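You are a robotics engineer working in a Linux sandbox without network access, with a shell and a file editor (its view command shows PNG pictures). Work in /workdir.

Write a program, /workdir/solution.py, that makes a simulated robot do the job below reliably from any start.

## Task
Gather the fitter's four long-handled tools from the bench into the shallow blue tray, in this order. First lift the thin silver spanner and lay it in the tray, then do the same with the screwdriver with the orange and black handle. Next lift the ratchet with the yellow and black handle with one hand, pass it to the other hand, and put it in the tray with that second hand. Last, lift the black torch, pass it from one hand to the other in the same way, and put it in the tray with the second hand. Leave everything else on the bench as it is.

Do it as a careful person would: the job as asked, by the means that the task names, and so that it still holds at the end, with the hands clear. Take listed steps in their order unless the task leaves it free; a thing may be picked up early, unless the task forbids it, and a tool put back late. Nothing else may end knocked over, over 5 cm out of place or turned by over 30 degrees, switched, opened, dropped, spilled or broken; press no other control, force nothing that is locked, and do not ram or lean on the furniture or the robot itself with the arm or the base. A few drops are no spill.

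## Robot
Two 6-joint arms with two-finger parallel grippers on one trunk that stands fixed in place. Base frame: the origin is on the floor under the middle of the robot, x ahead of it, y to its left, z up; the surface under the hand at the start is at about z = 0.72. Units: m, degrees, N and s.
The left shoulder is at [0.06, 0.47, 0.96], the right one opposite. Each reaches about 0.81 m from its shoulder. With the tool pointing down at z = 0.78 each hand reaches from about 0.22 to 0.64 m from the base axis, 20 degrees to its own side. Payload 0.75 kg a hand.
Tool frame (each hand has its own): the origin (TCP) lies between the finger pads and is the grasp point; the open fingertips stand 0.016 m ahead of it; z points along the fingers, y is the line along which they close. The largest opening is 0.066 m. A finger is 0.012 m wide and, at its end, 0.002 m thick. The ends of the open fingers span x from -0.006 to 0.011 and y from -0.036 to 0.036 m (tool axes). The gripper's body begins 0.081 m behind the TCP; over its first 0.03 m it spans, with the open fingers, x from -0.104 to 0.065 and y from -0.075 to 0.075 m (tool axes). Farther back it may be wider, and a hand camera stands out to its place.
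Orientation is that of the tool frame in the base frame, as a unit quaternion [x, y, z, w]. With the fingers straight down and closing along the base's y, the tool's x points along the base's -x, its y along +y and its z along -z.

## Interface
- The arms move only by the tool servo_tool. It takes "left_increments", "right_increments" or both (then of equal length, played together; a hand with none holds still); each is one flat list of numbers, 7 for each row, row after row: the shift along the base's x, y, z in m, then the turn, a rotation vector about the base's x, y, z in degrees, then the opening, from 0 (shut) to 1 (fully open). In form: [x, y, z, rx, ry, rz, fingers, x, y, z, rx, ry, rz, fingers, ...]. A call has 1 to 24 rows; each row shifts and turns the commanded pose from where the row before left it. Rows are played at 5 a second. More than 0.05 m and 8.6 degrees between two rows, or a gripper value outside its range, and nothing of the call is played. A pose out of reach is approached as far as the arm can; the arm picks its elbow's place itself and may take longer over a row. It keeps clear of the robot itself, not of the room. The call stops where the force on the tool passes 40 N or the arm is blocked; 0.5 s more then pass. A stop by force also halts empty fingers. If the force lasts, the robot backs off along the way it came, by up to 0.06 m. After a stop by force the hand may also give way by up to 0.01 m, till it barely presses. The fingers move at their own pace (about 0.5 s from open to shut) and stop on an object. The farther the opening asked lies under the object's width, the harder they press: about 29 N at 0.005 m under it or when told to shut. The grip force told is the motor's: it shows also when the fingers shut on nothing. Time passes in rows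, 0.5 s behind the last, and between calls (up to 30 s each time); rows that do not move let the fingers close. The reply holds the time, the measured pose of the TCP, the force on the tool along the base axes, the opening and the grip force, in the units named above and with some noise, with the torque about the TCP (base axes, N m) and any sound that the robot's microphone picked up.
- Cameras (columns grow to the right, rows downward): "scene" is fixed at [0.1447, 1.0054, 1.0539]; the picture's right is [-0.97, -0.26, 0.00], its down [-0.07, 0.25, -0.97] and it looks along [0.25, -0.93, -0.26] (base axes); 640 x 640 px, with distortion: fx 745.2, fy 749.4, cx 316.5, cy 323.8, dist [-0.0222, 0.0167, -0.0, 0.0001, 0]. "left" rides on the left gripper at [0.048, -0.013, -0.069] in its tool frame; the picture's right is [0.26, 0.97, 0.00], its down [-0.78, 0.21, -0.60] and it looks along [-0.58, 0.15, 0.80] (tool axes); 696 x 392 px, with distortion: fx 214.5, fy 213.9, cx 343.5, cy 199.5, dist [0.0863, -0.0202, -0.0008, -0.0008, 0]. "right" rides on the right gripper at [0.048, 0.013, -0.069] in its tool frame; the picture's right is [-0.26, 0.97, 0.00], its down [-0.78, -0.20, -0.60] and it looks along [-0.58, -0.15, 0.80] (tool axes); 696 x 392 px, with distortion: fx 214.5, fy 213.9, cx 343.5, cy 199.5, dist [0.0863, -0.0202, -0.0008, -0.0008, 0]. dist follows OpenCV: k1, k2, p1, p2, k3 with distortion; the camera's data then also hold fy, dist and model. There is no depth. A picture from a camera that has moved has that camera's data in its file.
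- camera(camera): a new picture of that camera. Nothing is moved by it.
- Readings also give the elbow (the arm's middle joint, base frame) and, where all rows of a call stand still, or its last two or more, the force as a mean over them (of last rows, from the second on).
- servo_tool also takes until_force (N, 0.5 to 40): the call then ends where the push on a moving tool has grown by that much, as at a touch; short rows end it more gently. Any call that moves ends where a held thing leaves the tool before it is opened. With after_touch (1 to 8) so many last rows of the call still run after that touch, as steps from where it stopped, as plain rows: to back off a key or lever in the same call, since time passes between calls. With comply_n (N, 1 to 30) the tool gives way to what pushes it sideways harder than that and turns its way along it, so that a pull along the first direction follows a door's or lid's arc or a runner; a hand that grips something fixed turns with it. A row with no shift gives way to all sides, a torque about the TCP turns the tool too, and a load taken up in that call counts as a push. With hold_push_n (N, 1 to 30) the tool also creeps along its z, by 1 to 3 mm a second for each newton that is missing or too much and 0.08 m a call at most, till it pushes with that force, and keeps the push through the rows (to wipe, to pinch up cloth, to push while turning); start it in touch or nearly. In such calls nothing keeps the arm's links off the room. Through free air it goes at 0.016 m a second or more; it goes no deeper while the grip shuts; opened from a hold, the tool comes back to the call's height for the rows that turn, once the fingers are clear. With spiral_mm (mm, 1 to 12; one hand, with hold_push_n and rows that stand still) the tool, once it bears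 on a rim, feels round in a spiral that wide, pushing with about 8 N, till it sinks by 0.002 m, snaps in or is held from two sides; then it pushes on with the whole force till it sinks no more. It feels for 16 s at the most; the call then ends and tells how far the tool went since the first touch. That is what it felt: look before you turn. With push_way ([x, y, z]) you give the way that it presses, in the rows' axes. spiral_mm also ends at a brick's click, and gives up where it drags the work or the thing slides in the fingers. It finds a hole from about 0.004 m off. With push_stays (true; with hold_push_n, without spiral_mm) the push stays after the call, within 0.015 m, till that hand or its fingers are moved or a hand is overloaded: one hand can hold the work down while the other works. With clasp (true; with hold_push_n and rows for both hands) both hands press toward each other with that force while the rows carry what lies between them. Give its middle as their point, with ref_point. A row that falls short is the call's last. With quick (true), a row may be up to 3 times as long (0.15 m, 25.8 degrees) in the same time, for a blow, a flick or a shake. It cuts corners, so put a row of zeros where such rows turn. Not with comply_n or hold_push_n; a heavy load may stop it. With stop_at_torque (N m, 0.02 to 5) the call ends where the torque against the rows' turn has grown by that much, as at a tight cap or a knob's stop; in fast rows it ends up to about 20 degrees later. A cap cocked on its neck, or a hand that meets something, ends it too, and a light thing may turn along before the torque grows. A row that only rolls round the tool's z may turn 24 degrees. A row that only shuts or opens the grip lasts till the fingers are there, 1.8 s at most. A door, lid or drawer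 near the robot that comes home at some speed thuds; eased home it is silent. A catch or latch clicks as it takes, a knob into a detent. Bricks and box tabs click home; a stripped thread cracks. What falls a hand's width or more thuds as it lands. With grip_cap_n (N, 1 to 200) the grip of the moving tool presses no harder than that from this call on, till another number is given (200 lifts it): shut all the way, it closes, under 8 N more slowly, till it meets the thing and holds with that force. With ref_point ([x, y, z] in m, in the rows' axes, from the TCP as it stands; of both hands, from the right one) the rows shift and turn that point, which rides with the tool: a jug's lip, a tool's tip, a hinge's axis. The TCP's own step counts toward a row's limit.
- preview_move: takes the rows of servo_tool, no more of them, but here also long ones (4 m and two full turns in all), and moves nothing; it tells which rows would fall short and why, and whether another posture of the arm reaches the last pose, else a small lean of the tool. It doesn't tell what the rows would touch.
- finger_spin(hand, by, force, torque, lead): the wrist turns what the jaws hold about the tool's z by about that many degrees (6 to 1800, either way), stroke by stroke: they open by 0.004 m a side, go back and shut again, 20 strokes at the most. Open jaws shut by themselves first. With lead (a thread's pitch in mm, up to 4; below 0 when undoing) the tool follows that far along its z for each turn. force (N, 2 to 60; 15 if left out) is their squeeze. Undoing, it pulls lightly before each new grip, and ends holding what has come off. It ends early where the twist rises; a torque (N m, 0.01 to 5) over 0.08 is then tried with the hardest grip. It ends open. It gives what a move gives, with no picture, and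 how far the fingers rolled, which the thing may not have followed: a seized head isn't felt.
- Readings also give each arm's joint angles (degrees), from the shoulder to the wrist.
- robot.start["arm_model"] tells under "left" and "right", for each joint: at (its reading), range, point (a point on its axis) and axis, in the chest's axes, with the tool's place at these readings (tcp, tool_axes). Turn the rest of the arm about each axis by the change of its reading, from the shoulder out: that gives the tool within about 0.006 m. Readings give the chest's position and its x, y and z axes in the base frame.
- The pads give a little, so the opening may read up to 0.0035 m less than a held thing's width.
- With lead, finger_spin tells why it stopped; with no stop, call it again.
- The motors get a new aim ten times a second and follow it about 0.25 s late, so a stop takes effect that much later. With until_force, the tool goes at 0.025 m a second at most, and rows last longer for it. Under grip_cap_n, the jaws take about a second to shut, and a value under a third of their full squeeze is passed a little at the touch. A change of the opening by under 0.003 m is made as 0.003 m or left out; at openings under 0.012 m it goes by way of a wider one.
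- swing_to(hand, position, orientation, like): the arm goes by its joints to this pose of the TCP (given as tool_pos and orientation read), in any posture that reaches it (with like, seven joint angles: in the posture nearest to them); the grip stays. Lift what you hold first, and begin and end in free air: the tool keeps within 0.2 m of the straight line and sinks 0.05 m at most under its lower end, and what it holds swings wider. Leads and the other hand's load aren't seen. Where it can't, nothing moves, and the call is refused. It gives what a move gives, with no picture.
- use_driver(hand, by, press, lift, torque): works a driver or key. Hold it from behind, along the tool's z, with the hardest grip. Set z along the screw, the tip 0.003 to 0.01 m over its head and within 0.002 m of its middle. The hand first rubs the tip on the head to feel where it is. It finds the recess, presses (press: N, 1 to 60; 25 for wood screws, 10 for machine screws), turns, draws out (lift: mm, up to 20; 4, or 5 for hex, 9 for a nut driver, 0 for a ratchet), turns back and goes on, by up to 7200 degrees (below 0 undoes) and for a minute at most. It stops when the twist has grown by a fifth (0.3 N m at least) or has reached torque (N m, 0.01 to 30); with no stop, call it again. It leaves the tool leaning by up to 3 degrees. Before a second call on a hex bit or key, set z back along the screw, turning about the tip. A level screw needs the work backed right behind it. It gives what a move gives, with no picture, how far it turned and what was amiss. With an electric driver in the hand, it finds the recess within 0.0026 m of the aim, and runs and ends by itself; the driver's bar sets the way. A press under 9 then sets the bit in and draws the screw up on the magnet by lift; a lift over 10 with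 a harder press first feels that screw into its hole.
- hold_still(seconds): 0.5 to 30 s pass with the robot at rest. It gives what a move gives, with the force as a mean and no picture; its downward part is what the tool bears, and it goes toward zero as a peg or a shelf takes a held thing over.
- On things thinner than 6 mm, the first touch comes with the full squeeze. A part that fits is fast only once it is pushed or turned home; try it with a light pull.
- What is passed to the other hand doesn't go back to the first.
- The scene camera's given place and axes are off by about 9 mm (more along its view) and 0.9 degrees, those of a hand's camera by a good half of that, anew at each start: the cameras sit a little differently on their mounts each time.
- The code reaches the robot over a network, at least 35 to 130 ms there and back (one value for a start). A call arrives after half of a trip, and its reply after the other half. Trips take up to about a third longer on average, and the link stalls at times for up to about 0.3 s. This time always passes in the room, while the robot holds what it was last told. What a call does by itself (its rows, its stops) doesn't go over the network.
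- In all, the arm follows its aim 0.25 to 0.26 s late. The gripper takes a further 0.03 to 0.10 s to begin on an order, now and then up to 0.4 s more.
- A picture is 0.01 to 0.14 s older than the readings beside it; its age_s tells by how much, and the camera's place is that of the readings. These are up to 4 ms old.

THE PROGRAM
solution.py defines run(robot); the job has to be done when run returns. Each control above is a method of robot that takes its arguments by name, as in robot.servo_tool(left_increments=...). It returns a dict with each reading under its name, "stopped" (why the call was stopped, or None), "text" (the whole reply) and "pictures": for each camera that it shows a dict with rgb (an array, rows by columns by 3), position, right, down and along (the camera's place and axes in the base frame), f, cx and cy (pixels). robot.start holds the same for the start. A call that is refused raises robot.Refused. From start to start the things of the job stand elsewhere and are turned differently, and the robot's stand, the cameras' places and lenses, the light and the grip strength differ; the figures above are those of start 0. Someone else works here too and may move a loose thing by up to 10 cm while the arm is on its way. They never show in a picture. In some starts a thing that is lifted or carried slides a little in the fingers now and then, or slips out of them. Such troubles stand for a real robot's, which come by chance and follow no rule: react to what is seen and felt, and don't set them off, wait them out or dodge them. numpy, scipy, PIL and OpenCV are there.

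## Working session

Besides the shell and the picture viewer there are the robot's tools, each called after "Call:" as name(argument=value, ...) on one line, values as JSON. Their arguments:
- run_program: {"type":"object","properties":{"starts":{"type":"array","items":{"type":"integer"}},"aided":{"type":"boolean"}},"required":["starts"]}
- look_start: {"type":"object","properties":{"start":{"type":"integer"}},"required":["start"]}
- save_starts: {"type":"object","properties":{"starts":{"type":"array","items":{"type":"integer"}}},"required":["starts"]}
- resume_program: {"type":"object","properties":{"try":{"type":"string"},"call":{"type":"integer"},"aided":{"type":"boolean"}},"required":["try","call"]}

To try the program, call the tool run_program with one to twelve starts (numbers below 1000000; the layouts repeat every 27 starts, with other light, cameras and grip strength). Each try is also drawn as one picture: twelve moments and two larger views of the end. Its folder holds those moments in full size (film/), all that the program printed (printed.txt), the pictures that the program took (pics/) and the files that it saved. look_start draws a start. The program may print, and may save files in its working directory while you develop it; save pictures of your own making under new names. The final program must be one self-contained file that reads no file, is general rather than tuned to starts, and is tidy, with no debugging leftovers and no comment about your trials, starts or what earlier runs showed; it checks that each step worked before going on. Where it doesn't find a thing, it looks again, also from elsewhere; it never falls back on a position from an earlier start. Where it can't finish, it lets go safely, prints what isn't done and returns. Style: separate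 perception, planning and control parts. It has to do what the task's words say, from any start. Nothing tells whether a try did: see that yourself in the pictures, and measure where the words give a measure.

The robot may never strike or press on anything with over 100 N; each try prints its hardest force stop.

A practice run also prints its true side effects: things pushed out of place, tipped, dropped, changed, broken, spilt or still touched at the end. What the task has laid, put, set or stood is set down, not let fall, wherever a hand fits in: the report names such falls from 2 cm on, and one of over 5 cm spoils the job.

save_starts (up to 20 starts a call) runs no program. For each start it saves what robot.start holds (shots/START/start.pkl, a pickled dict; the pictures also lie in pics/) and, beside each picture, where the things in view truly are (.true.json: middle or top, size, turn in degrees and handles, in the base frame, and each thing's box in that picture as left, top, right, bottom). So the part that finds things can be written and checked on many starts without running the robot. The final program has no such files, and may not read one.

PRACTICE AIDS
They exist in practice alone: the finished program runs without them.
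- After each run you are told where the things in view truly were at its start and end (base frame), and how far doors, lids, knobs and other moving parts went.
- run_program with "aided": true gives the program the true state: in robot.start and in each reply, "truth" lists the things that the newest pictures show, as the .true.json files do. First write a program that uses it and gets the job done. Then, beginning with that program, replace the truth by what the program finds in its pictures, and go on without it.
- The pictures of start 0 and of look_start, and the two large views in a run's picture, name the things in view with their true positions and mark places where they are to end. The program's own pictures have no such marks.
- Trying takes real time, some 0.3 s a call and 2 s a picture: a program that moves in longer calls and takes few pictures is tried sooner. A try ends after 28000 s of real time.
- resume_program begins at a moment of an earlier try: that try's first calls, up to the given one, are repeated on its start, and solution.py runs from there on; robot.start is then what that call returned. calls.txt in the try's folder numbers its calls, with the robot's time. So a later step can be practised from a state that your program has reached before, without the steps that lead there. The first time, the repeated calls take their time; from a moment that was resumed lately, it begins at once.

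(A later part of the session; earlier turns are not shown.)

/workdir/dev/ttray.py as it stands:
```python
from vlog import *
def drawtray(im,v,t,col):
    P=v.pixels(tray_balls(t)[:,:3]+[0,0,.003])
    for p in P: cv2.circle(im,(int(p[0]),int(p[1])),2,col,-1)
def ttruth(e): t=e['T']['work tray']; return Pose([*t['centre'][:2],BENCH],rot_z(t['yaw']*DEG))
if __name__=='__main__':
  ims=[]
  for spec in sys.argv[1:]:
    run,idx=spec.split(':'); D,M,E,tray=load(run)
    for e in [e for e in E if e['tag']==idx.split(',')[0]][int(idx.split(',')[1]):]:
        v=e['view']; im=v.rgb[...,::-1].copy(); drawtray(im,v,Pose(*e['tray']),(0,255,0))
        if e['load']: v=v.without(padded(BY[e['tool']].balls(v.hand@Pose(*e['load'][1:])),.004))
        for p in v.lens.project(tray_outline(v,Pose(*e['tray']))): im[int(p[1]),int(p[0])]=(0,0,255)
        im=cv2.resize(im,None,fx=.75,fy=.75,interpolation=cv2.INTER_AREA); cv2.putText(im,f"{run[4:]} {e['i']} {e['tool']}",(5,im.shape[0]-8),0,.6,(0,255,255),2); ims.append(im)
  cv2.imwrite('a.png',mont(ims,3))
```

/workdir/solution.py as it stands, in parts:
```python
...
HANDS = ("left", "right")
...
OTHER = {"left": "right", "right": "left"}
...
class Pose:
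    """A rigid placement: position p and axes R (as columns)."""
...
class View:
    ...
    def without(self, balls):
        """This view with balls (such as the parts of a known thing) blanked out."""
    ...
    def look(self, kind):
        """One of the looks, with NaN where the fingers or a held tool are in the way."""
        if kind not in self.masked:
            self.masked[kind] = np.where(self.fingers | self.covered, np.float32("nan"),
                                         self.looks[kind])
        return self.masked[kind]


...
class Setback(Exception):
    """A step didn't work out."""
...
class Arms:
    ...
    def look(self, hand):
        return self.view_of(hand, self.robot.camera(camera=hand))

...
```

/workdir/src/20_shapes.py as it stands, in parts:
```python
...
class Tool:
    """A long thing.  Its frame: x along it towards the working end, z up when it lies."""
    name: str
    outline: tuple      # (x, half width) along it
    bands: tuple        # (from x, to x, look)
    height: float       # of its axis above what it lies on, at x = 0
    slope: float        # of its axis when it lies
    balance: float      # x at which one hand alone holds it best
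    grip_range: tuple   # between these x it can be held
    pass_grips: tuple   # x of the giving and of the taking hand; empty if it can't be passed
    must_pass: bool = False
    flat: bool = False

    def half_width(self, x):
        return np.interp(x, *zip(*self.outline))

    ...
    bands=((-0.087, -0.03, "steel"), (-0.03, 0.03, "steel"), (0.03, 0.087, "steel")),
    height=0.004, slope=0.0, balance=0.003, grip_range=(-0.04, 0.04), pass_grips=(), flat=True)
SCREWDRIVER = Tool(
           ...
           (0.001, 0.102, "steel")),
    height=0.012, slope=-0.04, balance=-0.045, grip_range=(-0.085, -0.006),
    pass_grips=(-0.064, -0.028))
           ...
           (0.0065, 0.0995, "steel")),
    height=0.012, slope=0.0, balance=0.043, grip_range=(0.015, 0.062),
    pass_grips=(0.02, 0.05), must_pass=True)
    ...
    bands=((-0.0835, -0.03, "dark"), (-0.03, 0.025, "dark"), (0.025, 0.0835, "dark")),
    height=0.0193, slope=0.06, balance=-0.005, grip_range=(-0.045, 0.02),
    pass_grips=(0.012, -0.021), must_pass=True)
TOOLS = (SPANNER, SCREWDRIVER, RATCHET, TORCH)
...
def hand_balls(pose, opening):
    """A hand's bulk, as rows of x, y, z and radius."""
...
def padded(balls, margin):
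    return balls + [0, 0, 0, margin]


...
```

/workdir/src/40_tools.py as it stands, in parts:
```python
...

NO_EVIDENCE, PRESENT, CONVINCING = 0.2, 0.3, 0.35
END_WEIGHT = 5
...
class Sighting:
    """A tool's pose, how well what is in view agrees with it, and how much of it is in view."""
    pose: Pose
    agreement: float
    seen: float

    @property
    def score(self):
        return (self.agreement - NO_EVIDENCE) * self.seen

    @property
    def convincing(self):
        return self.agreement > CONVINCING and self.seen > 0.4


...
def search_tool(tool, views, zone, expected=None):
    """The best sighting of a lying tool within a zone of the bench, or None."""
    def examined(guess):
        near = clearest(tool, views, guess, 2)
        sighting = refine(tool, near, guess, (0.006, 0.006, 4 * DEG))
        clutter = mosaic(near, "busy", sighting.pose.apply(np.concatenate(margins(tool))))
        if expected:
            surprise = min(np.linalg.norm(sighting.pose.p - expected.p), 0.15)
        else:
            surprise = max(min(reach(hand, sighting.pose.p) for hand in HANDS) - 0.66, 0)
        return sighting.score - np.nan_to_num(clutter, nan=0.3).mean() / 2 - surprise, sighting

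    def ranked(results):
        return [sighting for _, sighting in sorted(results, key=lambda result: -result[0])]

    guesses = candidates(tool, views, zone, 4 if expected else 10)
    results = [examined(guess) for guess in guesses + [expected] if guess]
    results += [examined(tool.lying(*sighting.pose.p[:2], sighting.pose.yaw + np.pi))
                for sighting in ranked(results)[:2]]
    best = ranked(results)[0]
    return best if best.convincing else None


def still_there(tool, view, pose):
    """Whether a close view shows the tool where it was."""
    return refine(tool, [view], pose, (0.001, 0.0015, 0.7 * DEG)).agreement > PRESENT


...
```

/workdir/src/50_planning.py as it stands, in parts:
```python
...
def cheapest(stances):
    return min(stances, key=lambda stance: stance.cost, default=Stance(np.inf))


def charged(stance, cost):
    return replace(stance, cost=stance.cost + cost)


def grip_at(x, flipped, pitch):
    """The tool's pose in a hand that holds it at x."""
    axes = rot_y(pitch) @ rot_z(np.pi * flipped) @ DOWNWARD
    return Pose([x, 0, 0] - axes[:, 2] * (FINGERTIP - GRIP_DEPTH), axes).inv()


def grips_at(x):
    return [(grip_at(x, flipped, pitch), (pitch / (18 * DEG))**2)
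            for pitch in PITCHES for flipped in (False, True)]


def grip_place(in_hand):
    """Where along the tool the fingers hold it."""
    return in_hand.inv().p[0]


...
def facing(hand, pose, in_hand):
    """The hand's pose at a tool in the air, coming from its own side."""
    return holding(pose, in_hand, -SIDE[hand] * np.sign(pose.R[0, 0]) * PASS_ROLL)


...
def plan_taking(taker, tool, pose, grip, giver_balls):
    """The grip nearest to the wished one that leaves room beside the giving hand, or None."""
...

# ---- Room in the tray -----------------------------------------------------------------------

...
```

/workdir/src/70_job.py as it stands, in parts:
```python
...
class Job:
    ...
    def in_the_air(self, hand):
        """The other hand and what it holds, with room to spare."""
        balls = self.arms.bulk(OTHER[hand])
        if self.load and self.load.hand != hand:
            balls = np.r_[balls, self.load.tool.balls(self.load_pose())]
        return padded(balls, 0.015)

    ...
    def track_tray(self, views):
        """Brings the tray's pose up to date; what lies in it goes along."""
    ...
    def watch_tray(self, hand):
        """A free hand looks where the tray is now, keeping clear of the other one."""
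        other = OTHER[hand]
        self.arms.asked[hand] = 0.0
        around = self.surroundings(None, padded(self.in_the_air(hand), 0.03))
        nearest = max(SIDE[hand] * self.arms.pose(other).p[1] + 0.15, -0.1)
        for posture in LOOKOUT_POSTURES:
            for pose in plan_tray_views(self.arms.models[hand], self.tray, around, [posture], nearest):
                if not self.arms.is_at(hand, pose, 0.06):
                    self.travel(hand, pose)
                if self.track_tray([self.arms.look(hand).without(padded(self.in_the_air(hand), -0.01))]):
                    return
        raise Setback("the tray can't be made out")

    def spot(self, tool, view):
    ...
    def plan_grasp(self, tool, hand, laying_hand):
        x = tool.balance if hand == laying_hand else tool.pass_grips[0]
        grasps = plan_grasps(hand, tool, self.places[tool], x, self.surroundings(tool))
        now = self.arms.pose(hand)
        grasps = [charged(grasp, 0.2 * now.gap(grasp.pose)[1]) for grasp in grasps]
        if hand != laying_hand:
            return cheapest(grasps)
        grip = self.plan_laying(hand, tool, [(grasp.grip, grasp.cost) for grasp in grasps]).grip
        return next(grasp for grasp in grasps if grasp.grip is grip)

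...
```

```bash
cd /workdir; python3 - <<'E'
p='src/70_job.py'; s=open(p).read()
s=s.replace('''                if self.track_tray([self.arms.look(hand).without(padded(self.in_the_air(hand), -0.01))]):
                    return
        raise Setback("the tray can't be made out")
''','''                view = self.arms.look(hand).without(padded(self.in_the_air(hand), -0.01))
                if self.track_tray([view]):
                    return
''')
s=s.replace('''        if hand != laying_hand:
            return cheapest(grasps)
''','''        if hand != laying_hand:
            return cheapest(charged(grasp, 10 * (not leaves_room(hand, tool, grasp.grip)))
                            for grasp in grasps)
''')
open(p,'w').write(s)
p='src/50_planning.py'; s=open(p).read()
s=s.replace('''# ---- Room in the tray''','''def leaves_room(giver, tool, grip):
    """Whether the other hand will fit on a tool that is held with this grip."""
    balls = hand_balls(facing(giver, Pose(), grip), 2 * tool.half_width(grip_place(grip)))
    return plan_taking(OTHER[giver], tool, Pose(), grip_at(tool.pass_grips[1], False, 0.0),
                       padded(balls, 0.003)) is not None


# ---- Room in the tray''')
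open(p,'w').write(s)
p='src/40_tools.py'; s=open(p).read()
s=s.replace("NO_EVIDENCE, PRESENT, CONVINCING = 0.2, 0.3, 0.35","NO_EVIDENCE = 0.2\nPRESENT, CONVINCING = 0.6, 0.72     # as shares of a tool's full agreement")
s=s.replace('''    @property
    def convincing(self):
        return self.agreement > CONVINCING and self.seen > 0.4
''','''    def reaches(self, share, tool):
        return self.agreement > share * tool.full_agreement and self.seen > 0.4
''')
s=s.replace('''    best = ranked(results)[0]
    return best if best.convincing else None''','''    best = ranked(results)[0]
    return best if best.reaches(CONVINCING, tool) else None''')
s=s.replace(".agreement > PRESENT",".reaches(PRESENT, tool)")
s=s.replace("    return best if best.convincing else None","    return best if best.reaches(PRESENT, tool) else None")
open(p,'w').write(s)
p='src/20_shapes.py'; s=open(p).read()
s=s.replace("    height: float       # of","    full_agreement: float   # how well a clear picture of it matches the outline and the bands\n    height: float       # of")
s=s.replace("    height=0.004,","    full_agreement=0.5, height=0.004,").replace("    height=0.012, slope=-0.04","    full_agreement=0.62, height=0.012, slope=-0.04").replace("    height=0.012, slope=0.0,","    full_agreement=0.61, height=0.012, slope=0.0,").replace("    height=0.0193,","    full_agreement=0.55, height=0.0193,")
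open(p,'w').write(s)
E
./build.sh; python3 - <<'E'
import sys; sys.path.insert(0,'/workdir')
from solution import *
for t in TOOLS[1:]:
    for h in HANDS: print(t.name,h,[int(leaves_room(h,t,g)) for g,c in grips_at(t.pass_grips[0])])
E
./build.sh dev/spy.py
```

```text
screwdriver left [1, 1, 1, 1, 1, 1, 1, 1, 1, 0]
screwdriver right [1, 1, 1, 1, 1, 1, 1, 1, 1, 0]
ratchet left [1, 1, 1, 1, 0, 0, 1, 1, 0, 0]
ratchet right [1, 1, 1, 1, 0, 0, 1, 1, 0, 0]
torch left [1, 1, 1, 1, 1, 1, 1, 1, 1, 1]
torch right [1, 1, 1, 1, 1, 1, 1, 1, 1, 1]
```

Call:
run_program(starts=[78,56,59,60,37,38], aided=true)

```text
start 78: the program ran to its end; ended at 378 s after 207 calls; force stops 0; side effects: none; picture: runs/015_start78/film.png
truly, at the start (base frame, m): spanner middle [0.307, -0.188, 0.724], turned 102.0 degrees; work tray top [0.466, 0.122, 0.722], turned 135.0 degrees; cross screwdriver middle [0.502, 0.375, 0.735], turned 168.0 degrees; ratchet middle [0.549, 0.299, 0.736], turned -179.0 degrees; work tray middle [0.466, 0.122, 0.731], turned 135.0 degrees; torch middle [0.354, 0.582, 0.742], turned 171.0 degrees; rubber stamp middle [0.63, 0.494, 0.759], turned -80.0 degrees; cleaner spray bottle trigger middle [0.604, -0.129, 0.9], turned to -0.0 degrees (shut 0.0, open 20.0); metal sleeve middle [0.66, 0.374, 0.755], turned -90.0 degrees; cleaner spray bottle middle [0.62, -0.156, 0.832], turned -60.0 degrees; right bench drawer middle [0.445, -0.157, 0.594], slid to 0.0 (shut 0.0, open 0.34); red-taped reject bush middle [0.68, 0.04, 0.756], turned -90.0 degrees
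truly, at the end (base frame, m): spanner middle [0.486, 0.089, 0.728], turned -45.0 degrees; work tray top [0.466, 0.123, 0.722], turned 134.0 degrees; cross screwdriver middle [0.483, 0.153, 0.739], turned -44.0 degrees; ratchet middle [0.428, 0.109, 0.737], turned -42.0 degrees; work tray middle [0.466, 0.123, 0.731], turned 134.0 degrees; torch middle [0.497, 0.11, 0.743], turned -36.0 degrees; oil bottle cap middle [0.63, -0.326, 0.897], turned -90.0 degrees; way oil bottle middle [0.63, -0.326, 0.811], turned -90.0 degrees; cleaner spray bottle trigger middle [0.604, -0.129, 0.9], turned to -0.0 degrees (shut 0.0, open 20.0)
truly, parts that move: cleaner spray bottle trigger turns from 0 (shut) to 20 (open) degrees: -0 at the start, -0 to -0 on the way, -0 at the end; right bench drawer slides from 0 (shut) to 340 (open) mm: 0 at the start, 0 to 0 on the way, 0 at the end; press lever turns from 0 (shut) to 58 (open) degrees: -0 at the start, -0 to -0 on the way, -0 at the end; left bench drawer slides from 0 (shut) to 340 (open) mm: 0 at the start, 0 to 0 on the way, 0 at the end; gauge plunger slides from 0 (shut) to 14 (open) mm: -0 at the start, -0 to -0 on the way, -0 at the end; parts scale tare button slides from 0 (shut) to 2 (open) mm: -0 at the start, -0 to -0 on the way, -0 at the end
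All four are in the tray.

start 56: the program ran to its end; ended at 390 s after 224 calls; force stops 0; side effects: none; picture: runs/015_start56/film.png
truly, at the start (base frame, m): spanner middle [0.368, -0.442, 0.724], turned -175.0 degrees; work tray top [0.409, -0.168, 0.722], turned -1.0 degrees; cross screwdriver middle [0.43, 0.22, 0.735], turned 0.0 degrees; ratchet middle [0.315, 0.081, 0.736], turned -56.0 degrees; work tray middle [0.409, -0.168, 0.731], turned -1.0 degrees; torch middle [0.462, 0.408, 0.742], turned -128.0 degrees; cleaner spray bottle trigger middle [0.554, -0.313, 0.9], turned to -0.0 degrees (shut 0.0, open 20.0); cleaner spray bottle middle [0.57, -0.34, 0.832], turned -60.0 degrees; metal sleeve middle [0.61, 0.19, 0.755], turned -90.0 degrees; red-taped reject bush middle [0.63, -0.01, 0.756], turned -90.0 degrees; oil bottle cap middle [0.58, -0.51, 0.897], turned -90.0 degrees; rubber stamp middle [0.58, 0.31, 0.759], turned -80.0 degrees; grooved bush middle [0.65, 0.11, 0.756], turned -90.0 degrees; way oil bottle middle [0.58, -0.51, 0.811], turned -90.0 degrees
truly, at the end (base frame, m): spanner middle [0.381, -0.135, 0.728], turned 0.0 degrees; work tray top [0.41, -0.166, 0.722], turned -1.0 degrees; cross screwdriver middle [0.396, -0.165, 0.732], turned -4.0 degrees; ratchet middle [0.427, -0.11, 0.736], turned 0.0 degrees; work tray middle [0.41, -0.166, 0.731], turned -1.0 degrees; torch middle [0.442, -0.197, 0.739], turned 2.0 degrees; cleaner spray bottle trigger middle [0.554, -0.313, 0.9], turned to -0.0 degrees (shut 0.0, open 20.0); oil bottle cap middle [0.58, -0.51, 0.897], turned -90.0 degrees; cleaner spray bottle middle [0.57, -0.34, 0.832], turned -60.0 degrees; way oil bottle middle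 [0.58, -0.51, 0.811], turned -90.0 degrees; rubber stamp middle [0.58, 0.31, 0.759], turned -80.0 degrees
truly, parts that move: cleaner spray bottle trigger turns from 0 (shut) to 20 (open) degrees: -0 at the start, -0 to -0 on the way, -0 at the end; gauge plunger slides from 0 (shut) to 14 (open) mm: -0 at the start, -0 to -0 on the way, -0 at the end; press ram slides from 0 (shut) to 19 (open) mm: 0 at the start, 0 to 0 on the way, 0 at the end; press lever turns from 0 (shut) to 58 (open) degrees: -0 at the start, -0 to -0 on the way, -0 at the end; right bench drawer slides from 0 (shut) to 340 (open) mm: 0 at the start, 0 to 0 on the way, 0 at the end; parts scale tare button slides from 0 (shut) to 2 (open) mm: -0 at the start, -0 to -0 on the way, -0 at the end; left bench drawer slides from 0 (shut) to 340 (open) mm: 0 at the start, 0 to 0 on the way, 0 at the end
The torch: it has been moved.
All four are in the tray.

start 59: the program ran to its end; ended at 345 s after 188 calls; force stops 0; side effects: none; picture: runs/015_start59/film.png
truly, at the start (base frame, m): spanner middle [0.451, -0.226, 0.724], turned 86.0 degrees; work tray top [0.297, -0.077, 0.722], turned 87.0 degrees; cross screwdriver middle [0.357, 0.207, 0.735], turned -176.0 degrees; ratchet middle [0.531, 0.078, 0.736], turned 95.0 degrees; work tray middle [0.297, -0.077, 0.731], turned 87.0 degrees; torch middle [0.402, 0.383, 0.742], turned 19.0 degrees; cleaner spray bottle trigger middle [0.554, -0.229, 0.9], turned to -0.0 degrees (shut 0.0, open 20.0); cleaner spray bottle middle [0.57, -0.256, 0.832], turned -60.0 degrees; metal sleeve middle [0.61, 0.274, 0.755], turned -90.0 degrees; rubber stamp middle [0.58, 0.394, 0.759], turned -80.0 degrees; grooved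 bush middle [0.65, 0.11, 0.756], turned -90.0 degrees; red-taped reject bush middle [0.63, -0.01, 0.756], turned -90.0 degrees
truly, at the end (base frame, m): spanner middle [0.275, -0.114, 0.728], turned -92.0 degrees; work tray top [0.296, -0.078, 0.722], turned 87.0 degrees; cross screwdriver middle [0.308, -0.067, 0.739], turned -95.0 degrees; ratchet middle [0.248, -0.056, 0.737], turned 89.0 degrees; work tray middle [0.296, -0.078, 0.731], turned 87.0 degrees; torch middle [0.337, -0.112, 0.739], turned -95.0 degrees; oil bottle cap middle [0.58, -0.426, 0.897], turned -90.0 degrees; cleaner spray bottle trigger middle [0.554, -0.229, 0.9], turned to -0.0 degrees (shut 0.0, open 20.0); way oil bottle middle [0.58, -0.426, 0.811], turned -90.0 degrees; cleaner spray bottle middle [0.57, -0.256, 0.832], turned -60.0 degrees; rubber stamp middle [0.58, 0.394, 0.759], turned -80.0 degrees; metal sleeve middle [0.61, 0.274, 0.755], turned -90.0 degrees
truly, parts that move: cleaner spray bottle trigger turns from 0 (shut) to 20 (open) degrees: -0 at the start, -0 to -0 on the way, -0 at the end; gauge plunger slides from 0 (shut) to 14 (open) mm: -0 at the start, -0 to -0 on the way, -0 at the end; press ram slides from 0 (shut) to 19 (open) mm: 0 at the start, 0 to 0 on the way, 0 at the end; press lever turns from 0 (shut) to 58 (open) degrees: -0 at the start, -0 to -0 on the way, -0 at the end; right bench drawer slides from 0 (shut) to 340 (open) mm: 0 at the start, 0 to 0 on the way, 0 at the end; parts scale tare button slides from 0 (shut) to 2 (open) mm: -0 at the start, -0 to -0 on the way, -0 at the end; left bench drawer slides from 0 (shut) to 340 (open) mm: 0 at the start, 0 to 0 on the way, 0 at the end
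All four are in the tray.

start 60: the program ran to its end; ended at 380 s after 234 calls; force stops 0; side effects: none; picture: runs/015_start60/film.png
truly, at the start (base frame, m): spanner middle [0.352, -0.295, 0.724], turned 164.0 degrees; work tray top [0.322, -0.053, 0.722], turned 109.0 degrees; cross screwdriver middle [0.362, 0.359, 0.735], turned -15.0 degrees; ratchet middle [0.348, 0.197, 0.736], turned 29.0 degrees; work tray middle [0.322, -0.053, 0.731], turned 109.0 degrees; torch middle [0.421, 0.572, 0.742], turned 157.0 degrees; cleaner spray bottle trigger middle [0.504, -0.194, 0.9], turned to -0.0 degrees (shut 0.0, open 20.0); rubber stamp middle [0.53, 0.429, 0.759], turned -80.0 degrees; metal sleeve middle [0.56, 0.309, 0.755], turned -90.0 degrees; cleaner spray bottle middle [0.52, -0.221, 0.832], turned -60.0 degrees; red-taped reject bush middle [0.58, -0.01, 0.756], turned -90.0 degrees; grooved bush middle [0.6, 0.11, 0.756], turned -90.0 degrees; marker pen middle [0.655, 0.55, 0.729], turned -96.0 degrees; oil bottle cap middle [0.53, -0.391, 0.897], turned -90.0 degrees; parts scale tare button middle [0.704, -0.065, 0.739], slid to -0.0 (shut 0.0, open 0.002); way oil bottle middle [0.53, -0.391, 0.811], turned -90.0 degrees
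truly, at the end (base frame, m): spanner middle [0.328, -0.017, 0.728], turned 111.0 degrees; work tray top [0.323, -0.054, 0.722], turned 109.0 degrees; cross screwdriver middle [0.281, -0.055, 0.739], turned -68.0 degrees; ratchet middle [0.361, -0.056, 0.741], turned -75.0 degrees; work tray middle [0.323, -0.054, 0.731], turned 109.0 degrees; torch middle [0.319, -0.087, 0.739], turned -73.0 degrees; oil bottle cap middle [0.53, -0.391, 0.897], turned -90.0 degrees; way oil bottle middle [0.53, -0.391, 0.811], turned -90.0 degrees; cleaner spray bottle trigger middle [0.504, -0.194, 0.9], turned to -0.0 degrees (shut 0.0, open 20.0); rubber stamp middle [0.53, 0.429, 0.759], turned -80.0 degrees; cleaner spray bottle middle [0.52, -0.221, 0.832], turned -60.0 degrees; metal sleeve middle [0.56, 0.309, 0.755], turned -90.0 degrees
truly, parts that move: cleaner spray bottle trigger turns from 0 (shut) to 20 (open) degrees: -0 at the start, -0 to -0 on the way, -0 at the end; parts scale tare button slides from 0 (shut) to 2 (open) mm: -0 at the start, -0 to -0 on the way, -0 at the end; gauge plunger slides from 0 (shut) to 14 (open) mm: -0 at the start, -0 to -0 on the way, -0 at the end; press ram slides from 0 (shut) to 19 (open) mm: 0 at the start, 0 to 0 on the way, 0 at the end; press lever turns from 0 (shut) to 58 (open) degrees: -0 at the start, -0 to -0 on the way, -0 at the end
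The torch: it isn't where it was expected.
Stopped: the torch wasn't found.
Not in the tray: torch.

start 37: the program ran to its end; ended at 386 s after 203 calls; force stops 0; side effects: none; picture: runs/015_start37/film.png
truly, at the start (base frame, m): spanner middle [0.355, -0.425, 0.724], turned 116.0 degrees; work tray top [0.332, -0.17, 0.722], turned -106.0 degrees; cross screwdriver middle [0.297, 0.296, 0.735], turned -84.0 degrees; ratchet middle [0.414, 0.174, 0.736], turned -97.0 degrees; work tray middle [0.332, -0.17, 0.731], turned -106.0 degrees; torch middle [0.375, 0.482, 0.742], turned -143.0 degrees; cleaner spray bottle trigger middle [0.504, -0.248, 0.9], turned to -0.0 degrees (shut 0.0, open 20.0); metal sleeve middle [0.56, 0.255, 0.755], turned -90.0 degrees; grooved bush middle [0.6, 0.11, 0.756], turned -90.0 degrees; red-taped reject bush middle [0.58, -0.01, 0.756], turned -90.0 degrees; cleaner spray bottle middle [0.52, -0.275, 0.832], turned -60.0 degrees; rubber stamp middle [0.53, 0.375, 0.759], turned -80.0 degrees; oil bottle cap middle [0.53, -0.445, 0.897], turned -90.0 degrees; parts scale tare button middle [0.704, -0.065, 0.739], slid to -0.0 (shut 0.0, open 0.002); way oil bottle middle [0.53, -0.445, 0.811], turned -90.0 degrees
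truly, at the end (base frame, m): spanner middle [0.304, -0.189, 0.728], turned 73.0 degrees; work tray top [0.331, -0.168, 0.722], turned -106.0 degrees; cross screwdriver middle [0.345, -0.154, 0.732], turned -107.0 degrees; ratchet middle [0.279, -0.152, 0.736], turned 75.0 degrees; work tray middle [0.331, -0.168, 0.731], turned -106.0 degrees; torch middle [0.365, -0.213, 0.739], turned -102.0 degrees; oil bottle cap middle [0.53, -0.445, 0.897], turned -90.0 degrees; cleaner spray bottle trigger middle [0.504, -0.248, 0.9], turned to -0.0 degrees (shut 0.0, open 20.0); way oil bottle middle [0.53, -0.445, 0.811], turned -90.0 degrees; cleaner spray bottle middle [0.52, -0.275, 0.832], turned -60.0 degrees; rubber stamp middle [0.53, 0.375, 0.759], turned -80.0 degrees; metal sleeve middle [0.56, 0.255, 0.755], turned -90.0 degrees
truly, parts that move: cleaner spray bottle trigger turns from 0 (shut) to 20 (open) degrees: -0 at the start, -0 to -0 on the way, -0 at the end; parts scale tare button slides from 0 (shut) to 2 (open) mm: -0 at the start, -0 to -0 on the way, -0 at the end; gauge plunger slides from 0 (shut) to 14 (open) mm: -0 at the start, -0 to -0 on the way, -0 at the end; press ram slides from 0 (shut) to 19 (open) mm: 0 at the start, 0 to 0 on the way, 0 at the end; press lever turns from 0 (shut) to 58 (open) degrees: -0 at the start, -0 to -0 on the way, -0 at the end
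The spanner: it has been moved.
All four are in the tray.

start 38: the program ran to its end; ended at 328 s after 195 calls; force stops 0; side effects: none; picture: runs/015_start38/film.png
truly, at the start (base frame, m): spanner middle [0.345, -0.309, 0.724], turned -10.0 degrees; work tray top [0.358, -0.038, 0.722], turned 159.0 degrees; cross screwdriver middle [0.38, 0.336, 0.735], turned 0.0 degrees; ratchet middle [0.419, 0.207, 0.736], turned -47.0 degrees; work tray middle [0.358, -0.038, 0.731], turned 159.0 degrees; torch middle [0.414, 0.58, 0.742], turned -162.0 degrees; cleaner spray bottle trigger middle [0.504, -0.197, 0.9], turned to -0.0 degrees (shut 0.0, open 20.0); cleaner spray bottle middle [0.52, -0.224, 0.832], turned -60.0 degrees; red-taped reject bush middle [0.58, -0.06, 0.756], turned -90.0 degrees; rubber stamp middle [0.53, 0.426, 0.759], turned -80.0 degrees; metal sleeve middle [0.56, 0.306, 0.755], turned -90.0 degrees; grooved bush middle [0.6, 0.06, 0.756], turned -90.0 degrees; right bench drawer middle [0.345, -0.257, 0.594], slid to 0.0 (shut 0.0, open 0.34); oil bottle cap middle [0.53, -0.394, 0.897], turned -90.0 degrees; left bench drawer middle [0.345, 0.337, 0.594], slid to 0.0 (shut 0.0, open 0.34); way oil bottle middle [0.53, -0.394, 0.811], turned -90.0 degrees
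truly, at the end (base frame, m): spanner middle [0.397, -0.025, 0.728], turned -18.0 degrees; work tray top [0.359, -0.036, 0.722], turned 159.0 degrees; cross screwdriver middle [0.342, -0.047, 0.739], turned -22.0 degrees; ratchet middle [0.368, 0.007, 0.736], turned 161.0 degrees; work tray middle [0.359, -0.036, 0.731], turned 159.0 degrees; torch middle [0.38, -0.094, 0.74], turned -18.0 degrees; oil bottle cap middle [0.53, -0.394, 0.897], turned -90.0 degrees; cleaner spray bottle trigger middle [0.504, -0.197, 0.9], turned to -0.0 degrees (shut 0.0, open 20.0); way oil bottle middle [0.53, -0.394, 0.811], turned -90.0 degrees; cleaner spray bottle middle [0.52, -0.224, 0.832], turned -60.0 degrees; rubber stamp middle [0.53, 0.426, 0.759], turned -80.0 degrees; metal sleeve middle [0.56, 0.306, 0.755], turned -90.0 degrees; left bench drawer middle [0.345, 0.337, 0.594], slid to 0.0 (shut 0.0, open 0.34); right bench drawer middle [0.345, -0.257, 0.594], slid to 0.0 (shut 0.0, open 0.34)
truly, parts that move: cleaner spray bottle trigger turns from 0 (shut) to 20 (open) degrees: -0 at the start, -0 to -0 on the way, -0 at the end; right bench drawer slides from 0 (shut) to 340 (open) mm: 0 at the start, 0 to 0 on the way, 0 at the end; left bench drawer slides from 0 (shut) to 340 (open) mm: 0 at the start, 0 to 0 on the way, 0 at the end; gauge plunger slides from 0 (shut) to 14 (open) mm: -0 at the start, -0 to -0 on the way, -0 at the end; parts scale tare button slides from 0 (shut) to 2 (open) mm: -0 at the start, -0 to -0 on the way, -0 at the end; press ram slides from 0 (shut) to 19 (open) mm: 0 at the start, 0 to 0 on the way, 0 at the end; press lever turns from 0 (shut) to 58 (open) degrees: -0 at the start, -0 to -0 on the way, -0 at the end
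All four are in the tray.
```

```bash
cd /workdir && wc -l src/*.py && ls dev runs
```

```text
  157 src/10_base.py
  158 src/20_shapes.py
  459 src/30_perception.py
  212 src/40_tools.py
  451 src/50_planning.py
  155 src/60_control.py
  418 src/70_job.py
 2010 total
dev:
a.png
aided1.py
b.png
calls.py
camerr.py
clear.py
common.py
errmodel.py
exp_body.py
exp_droop.py
fingerfit.py
first.png
geo.py
kin.py
logs.py
m2.py
m_hand.png
m_scene0.png
m_scene1.png
m_scene2.png
mont.py
notes.py
o1.txt
o2.txt
probe_lib.py
reach.py
servo.pkl
servo.py
servofit.py
servofit2.py
show.py
spy.py
summ.py
tbench.py
tby.py
tcal.py
tcal2.py
tcarve.py
tclose.py
tfalse.py
tfeat.py
tglob.py
thand.py
tmos.py
tnear.py
tpack.py
tpost.py
trect.py
truepose.py
tsearch.py
tshow.py
ttray.py
twarm.py
vlog.py

runs:
002_start1
004_start0
005_start0
005_start19
005_start8
006_start13
006_start9
007_start0
008_start0
009_start0
009_start13
010_start7
011_start0
012_start0
013_start14
013_start18
013_start24
013_start26
013_start3
013_start7
014_start28
014_start29
014_start31
014_start32
014_start33
014_start35
014_start51
015_start37
015_start38
015_start56
015_start59
015_start60
015_start78
```

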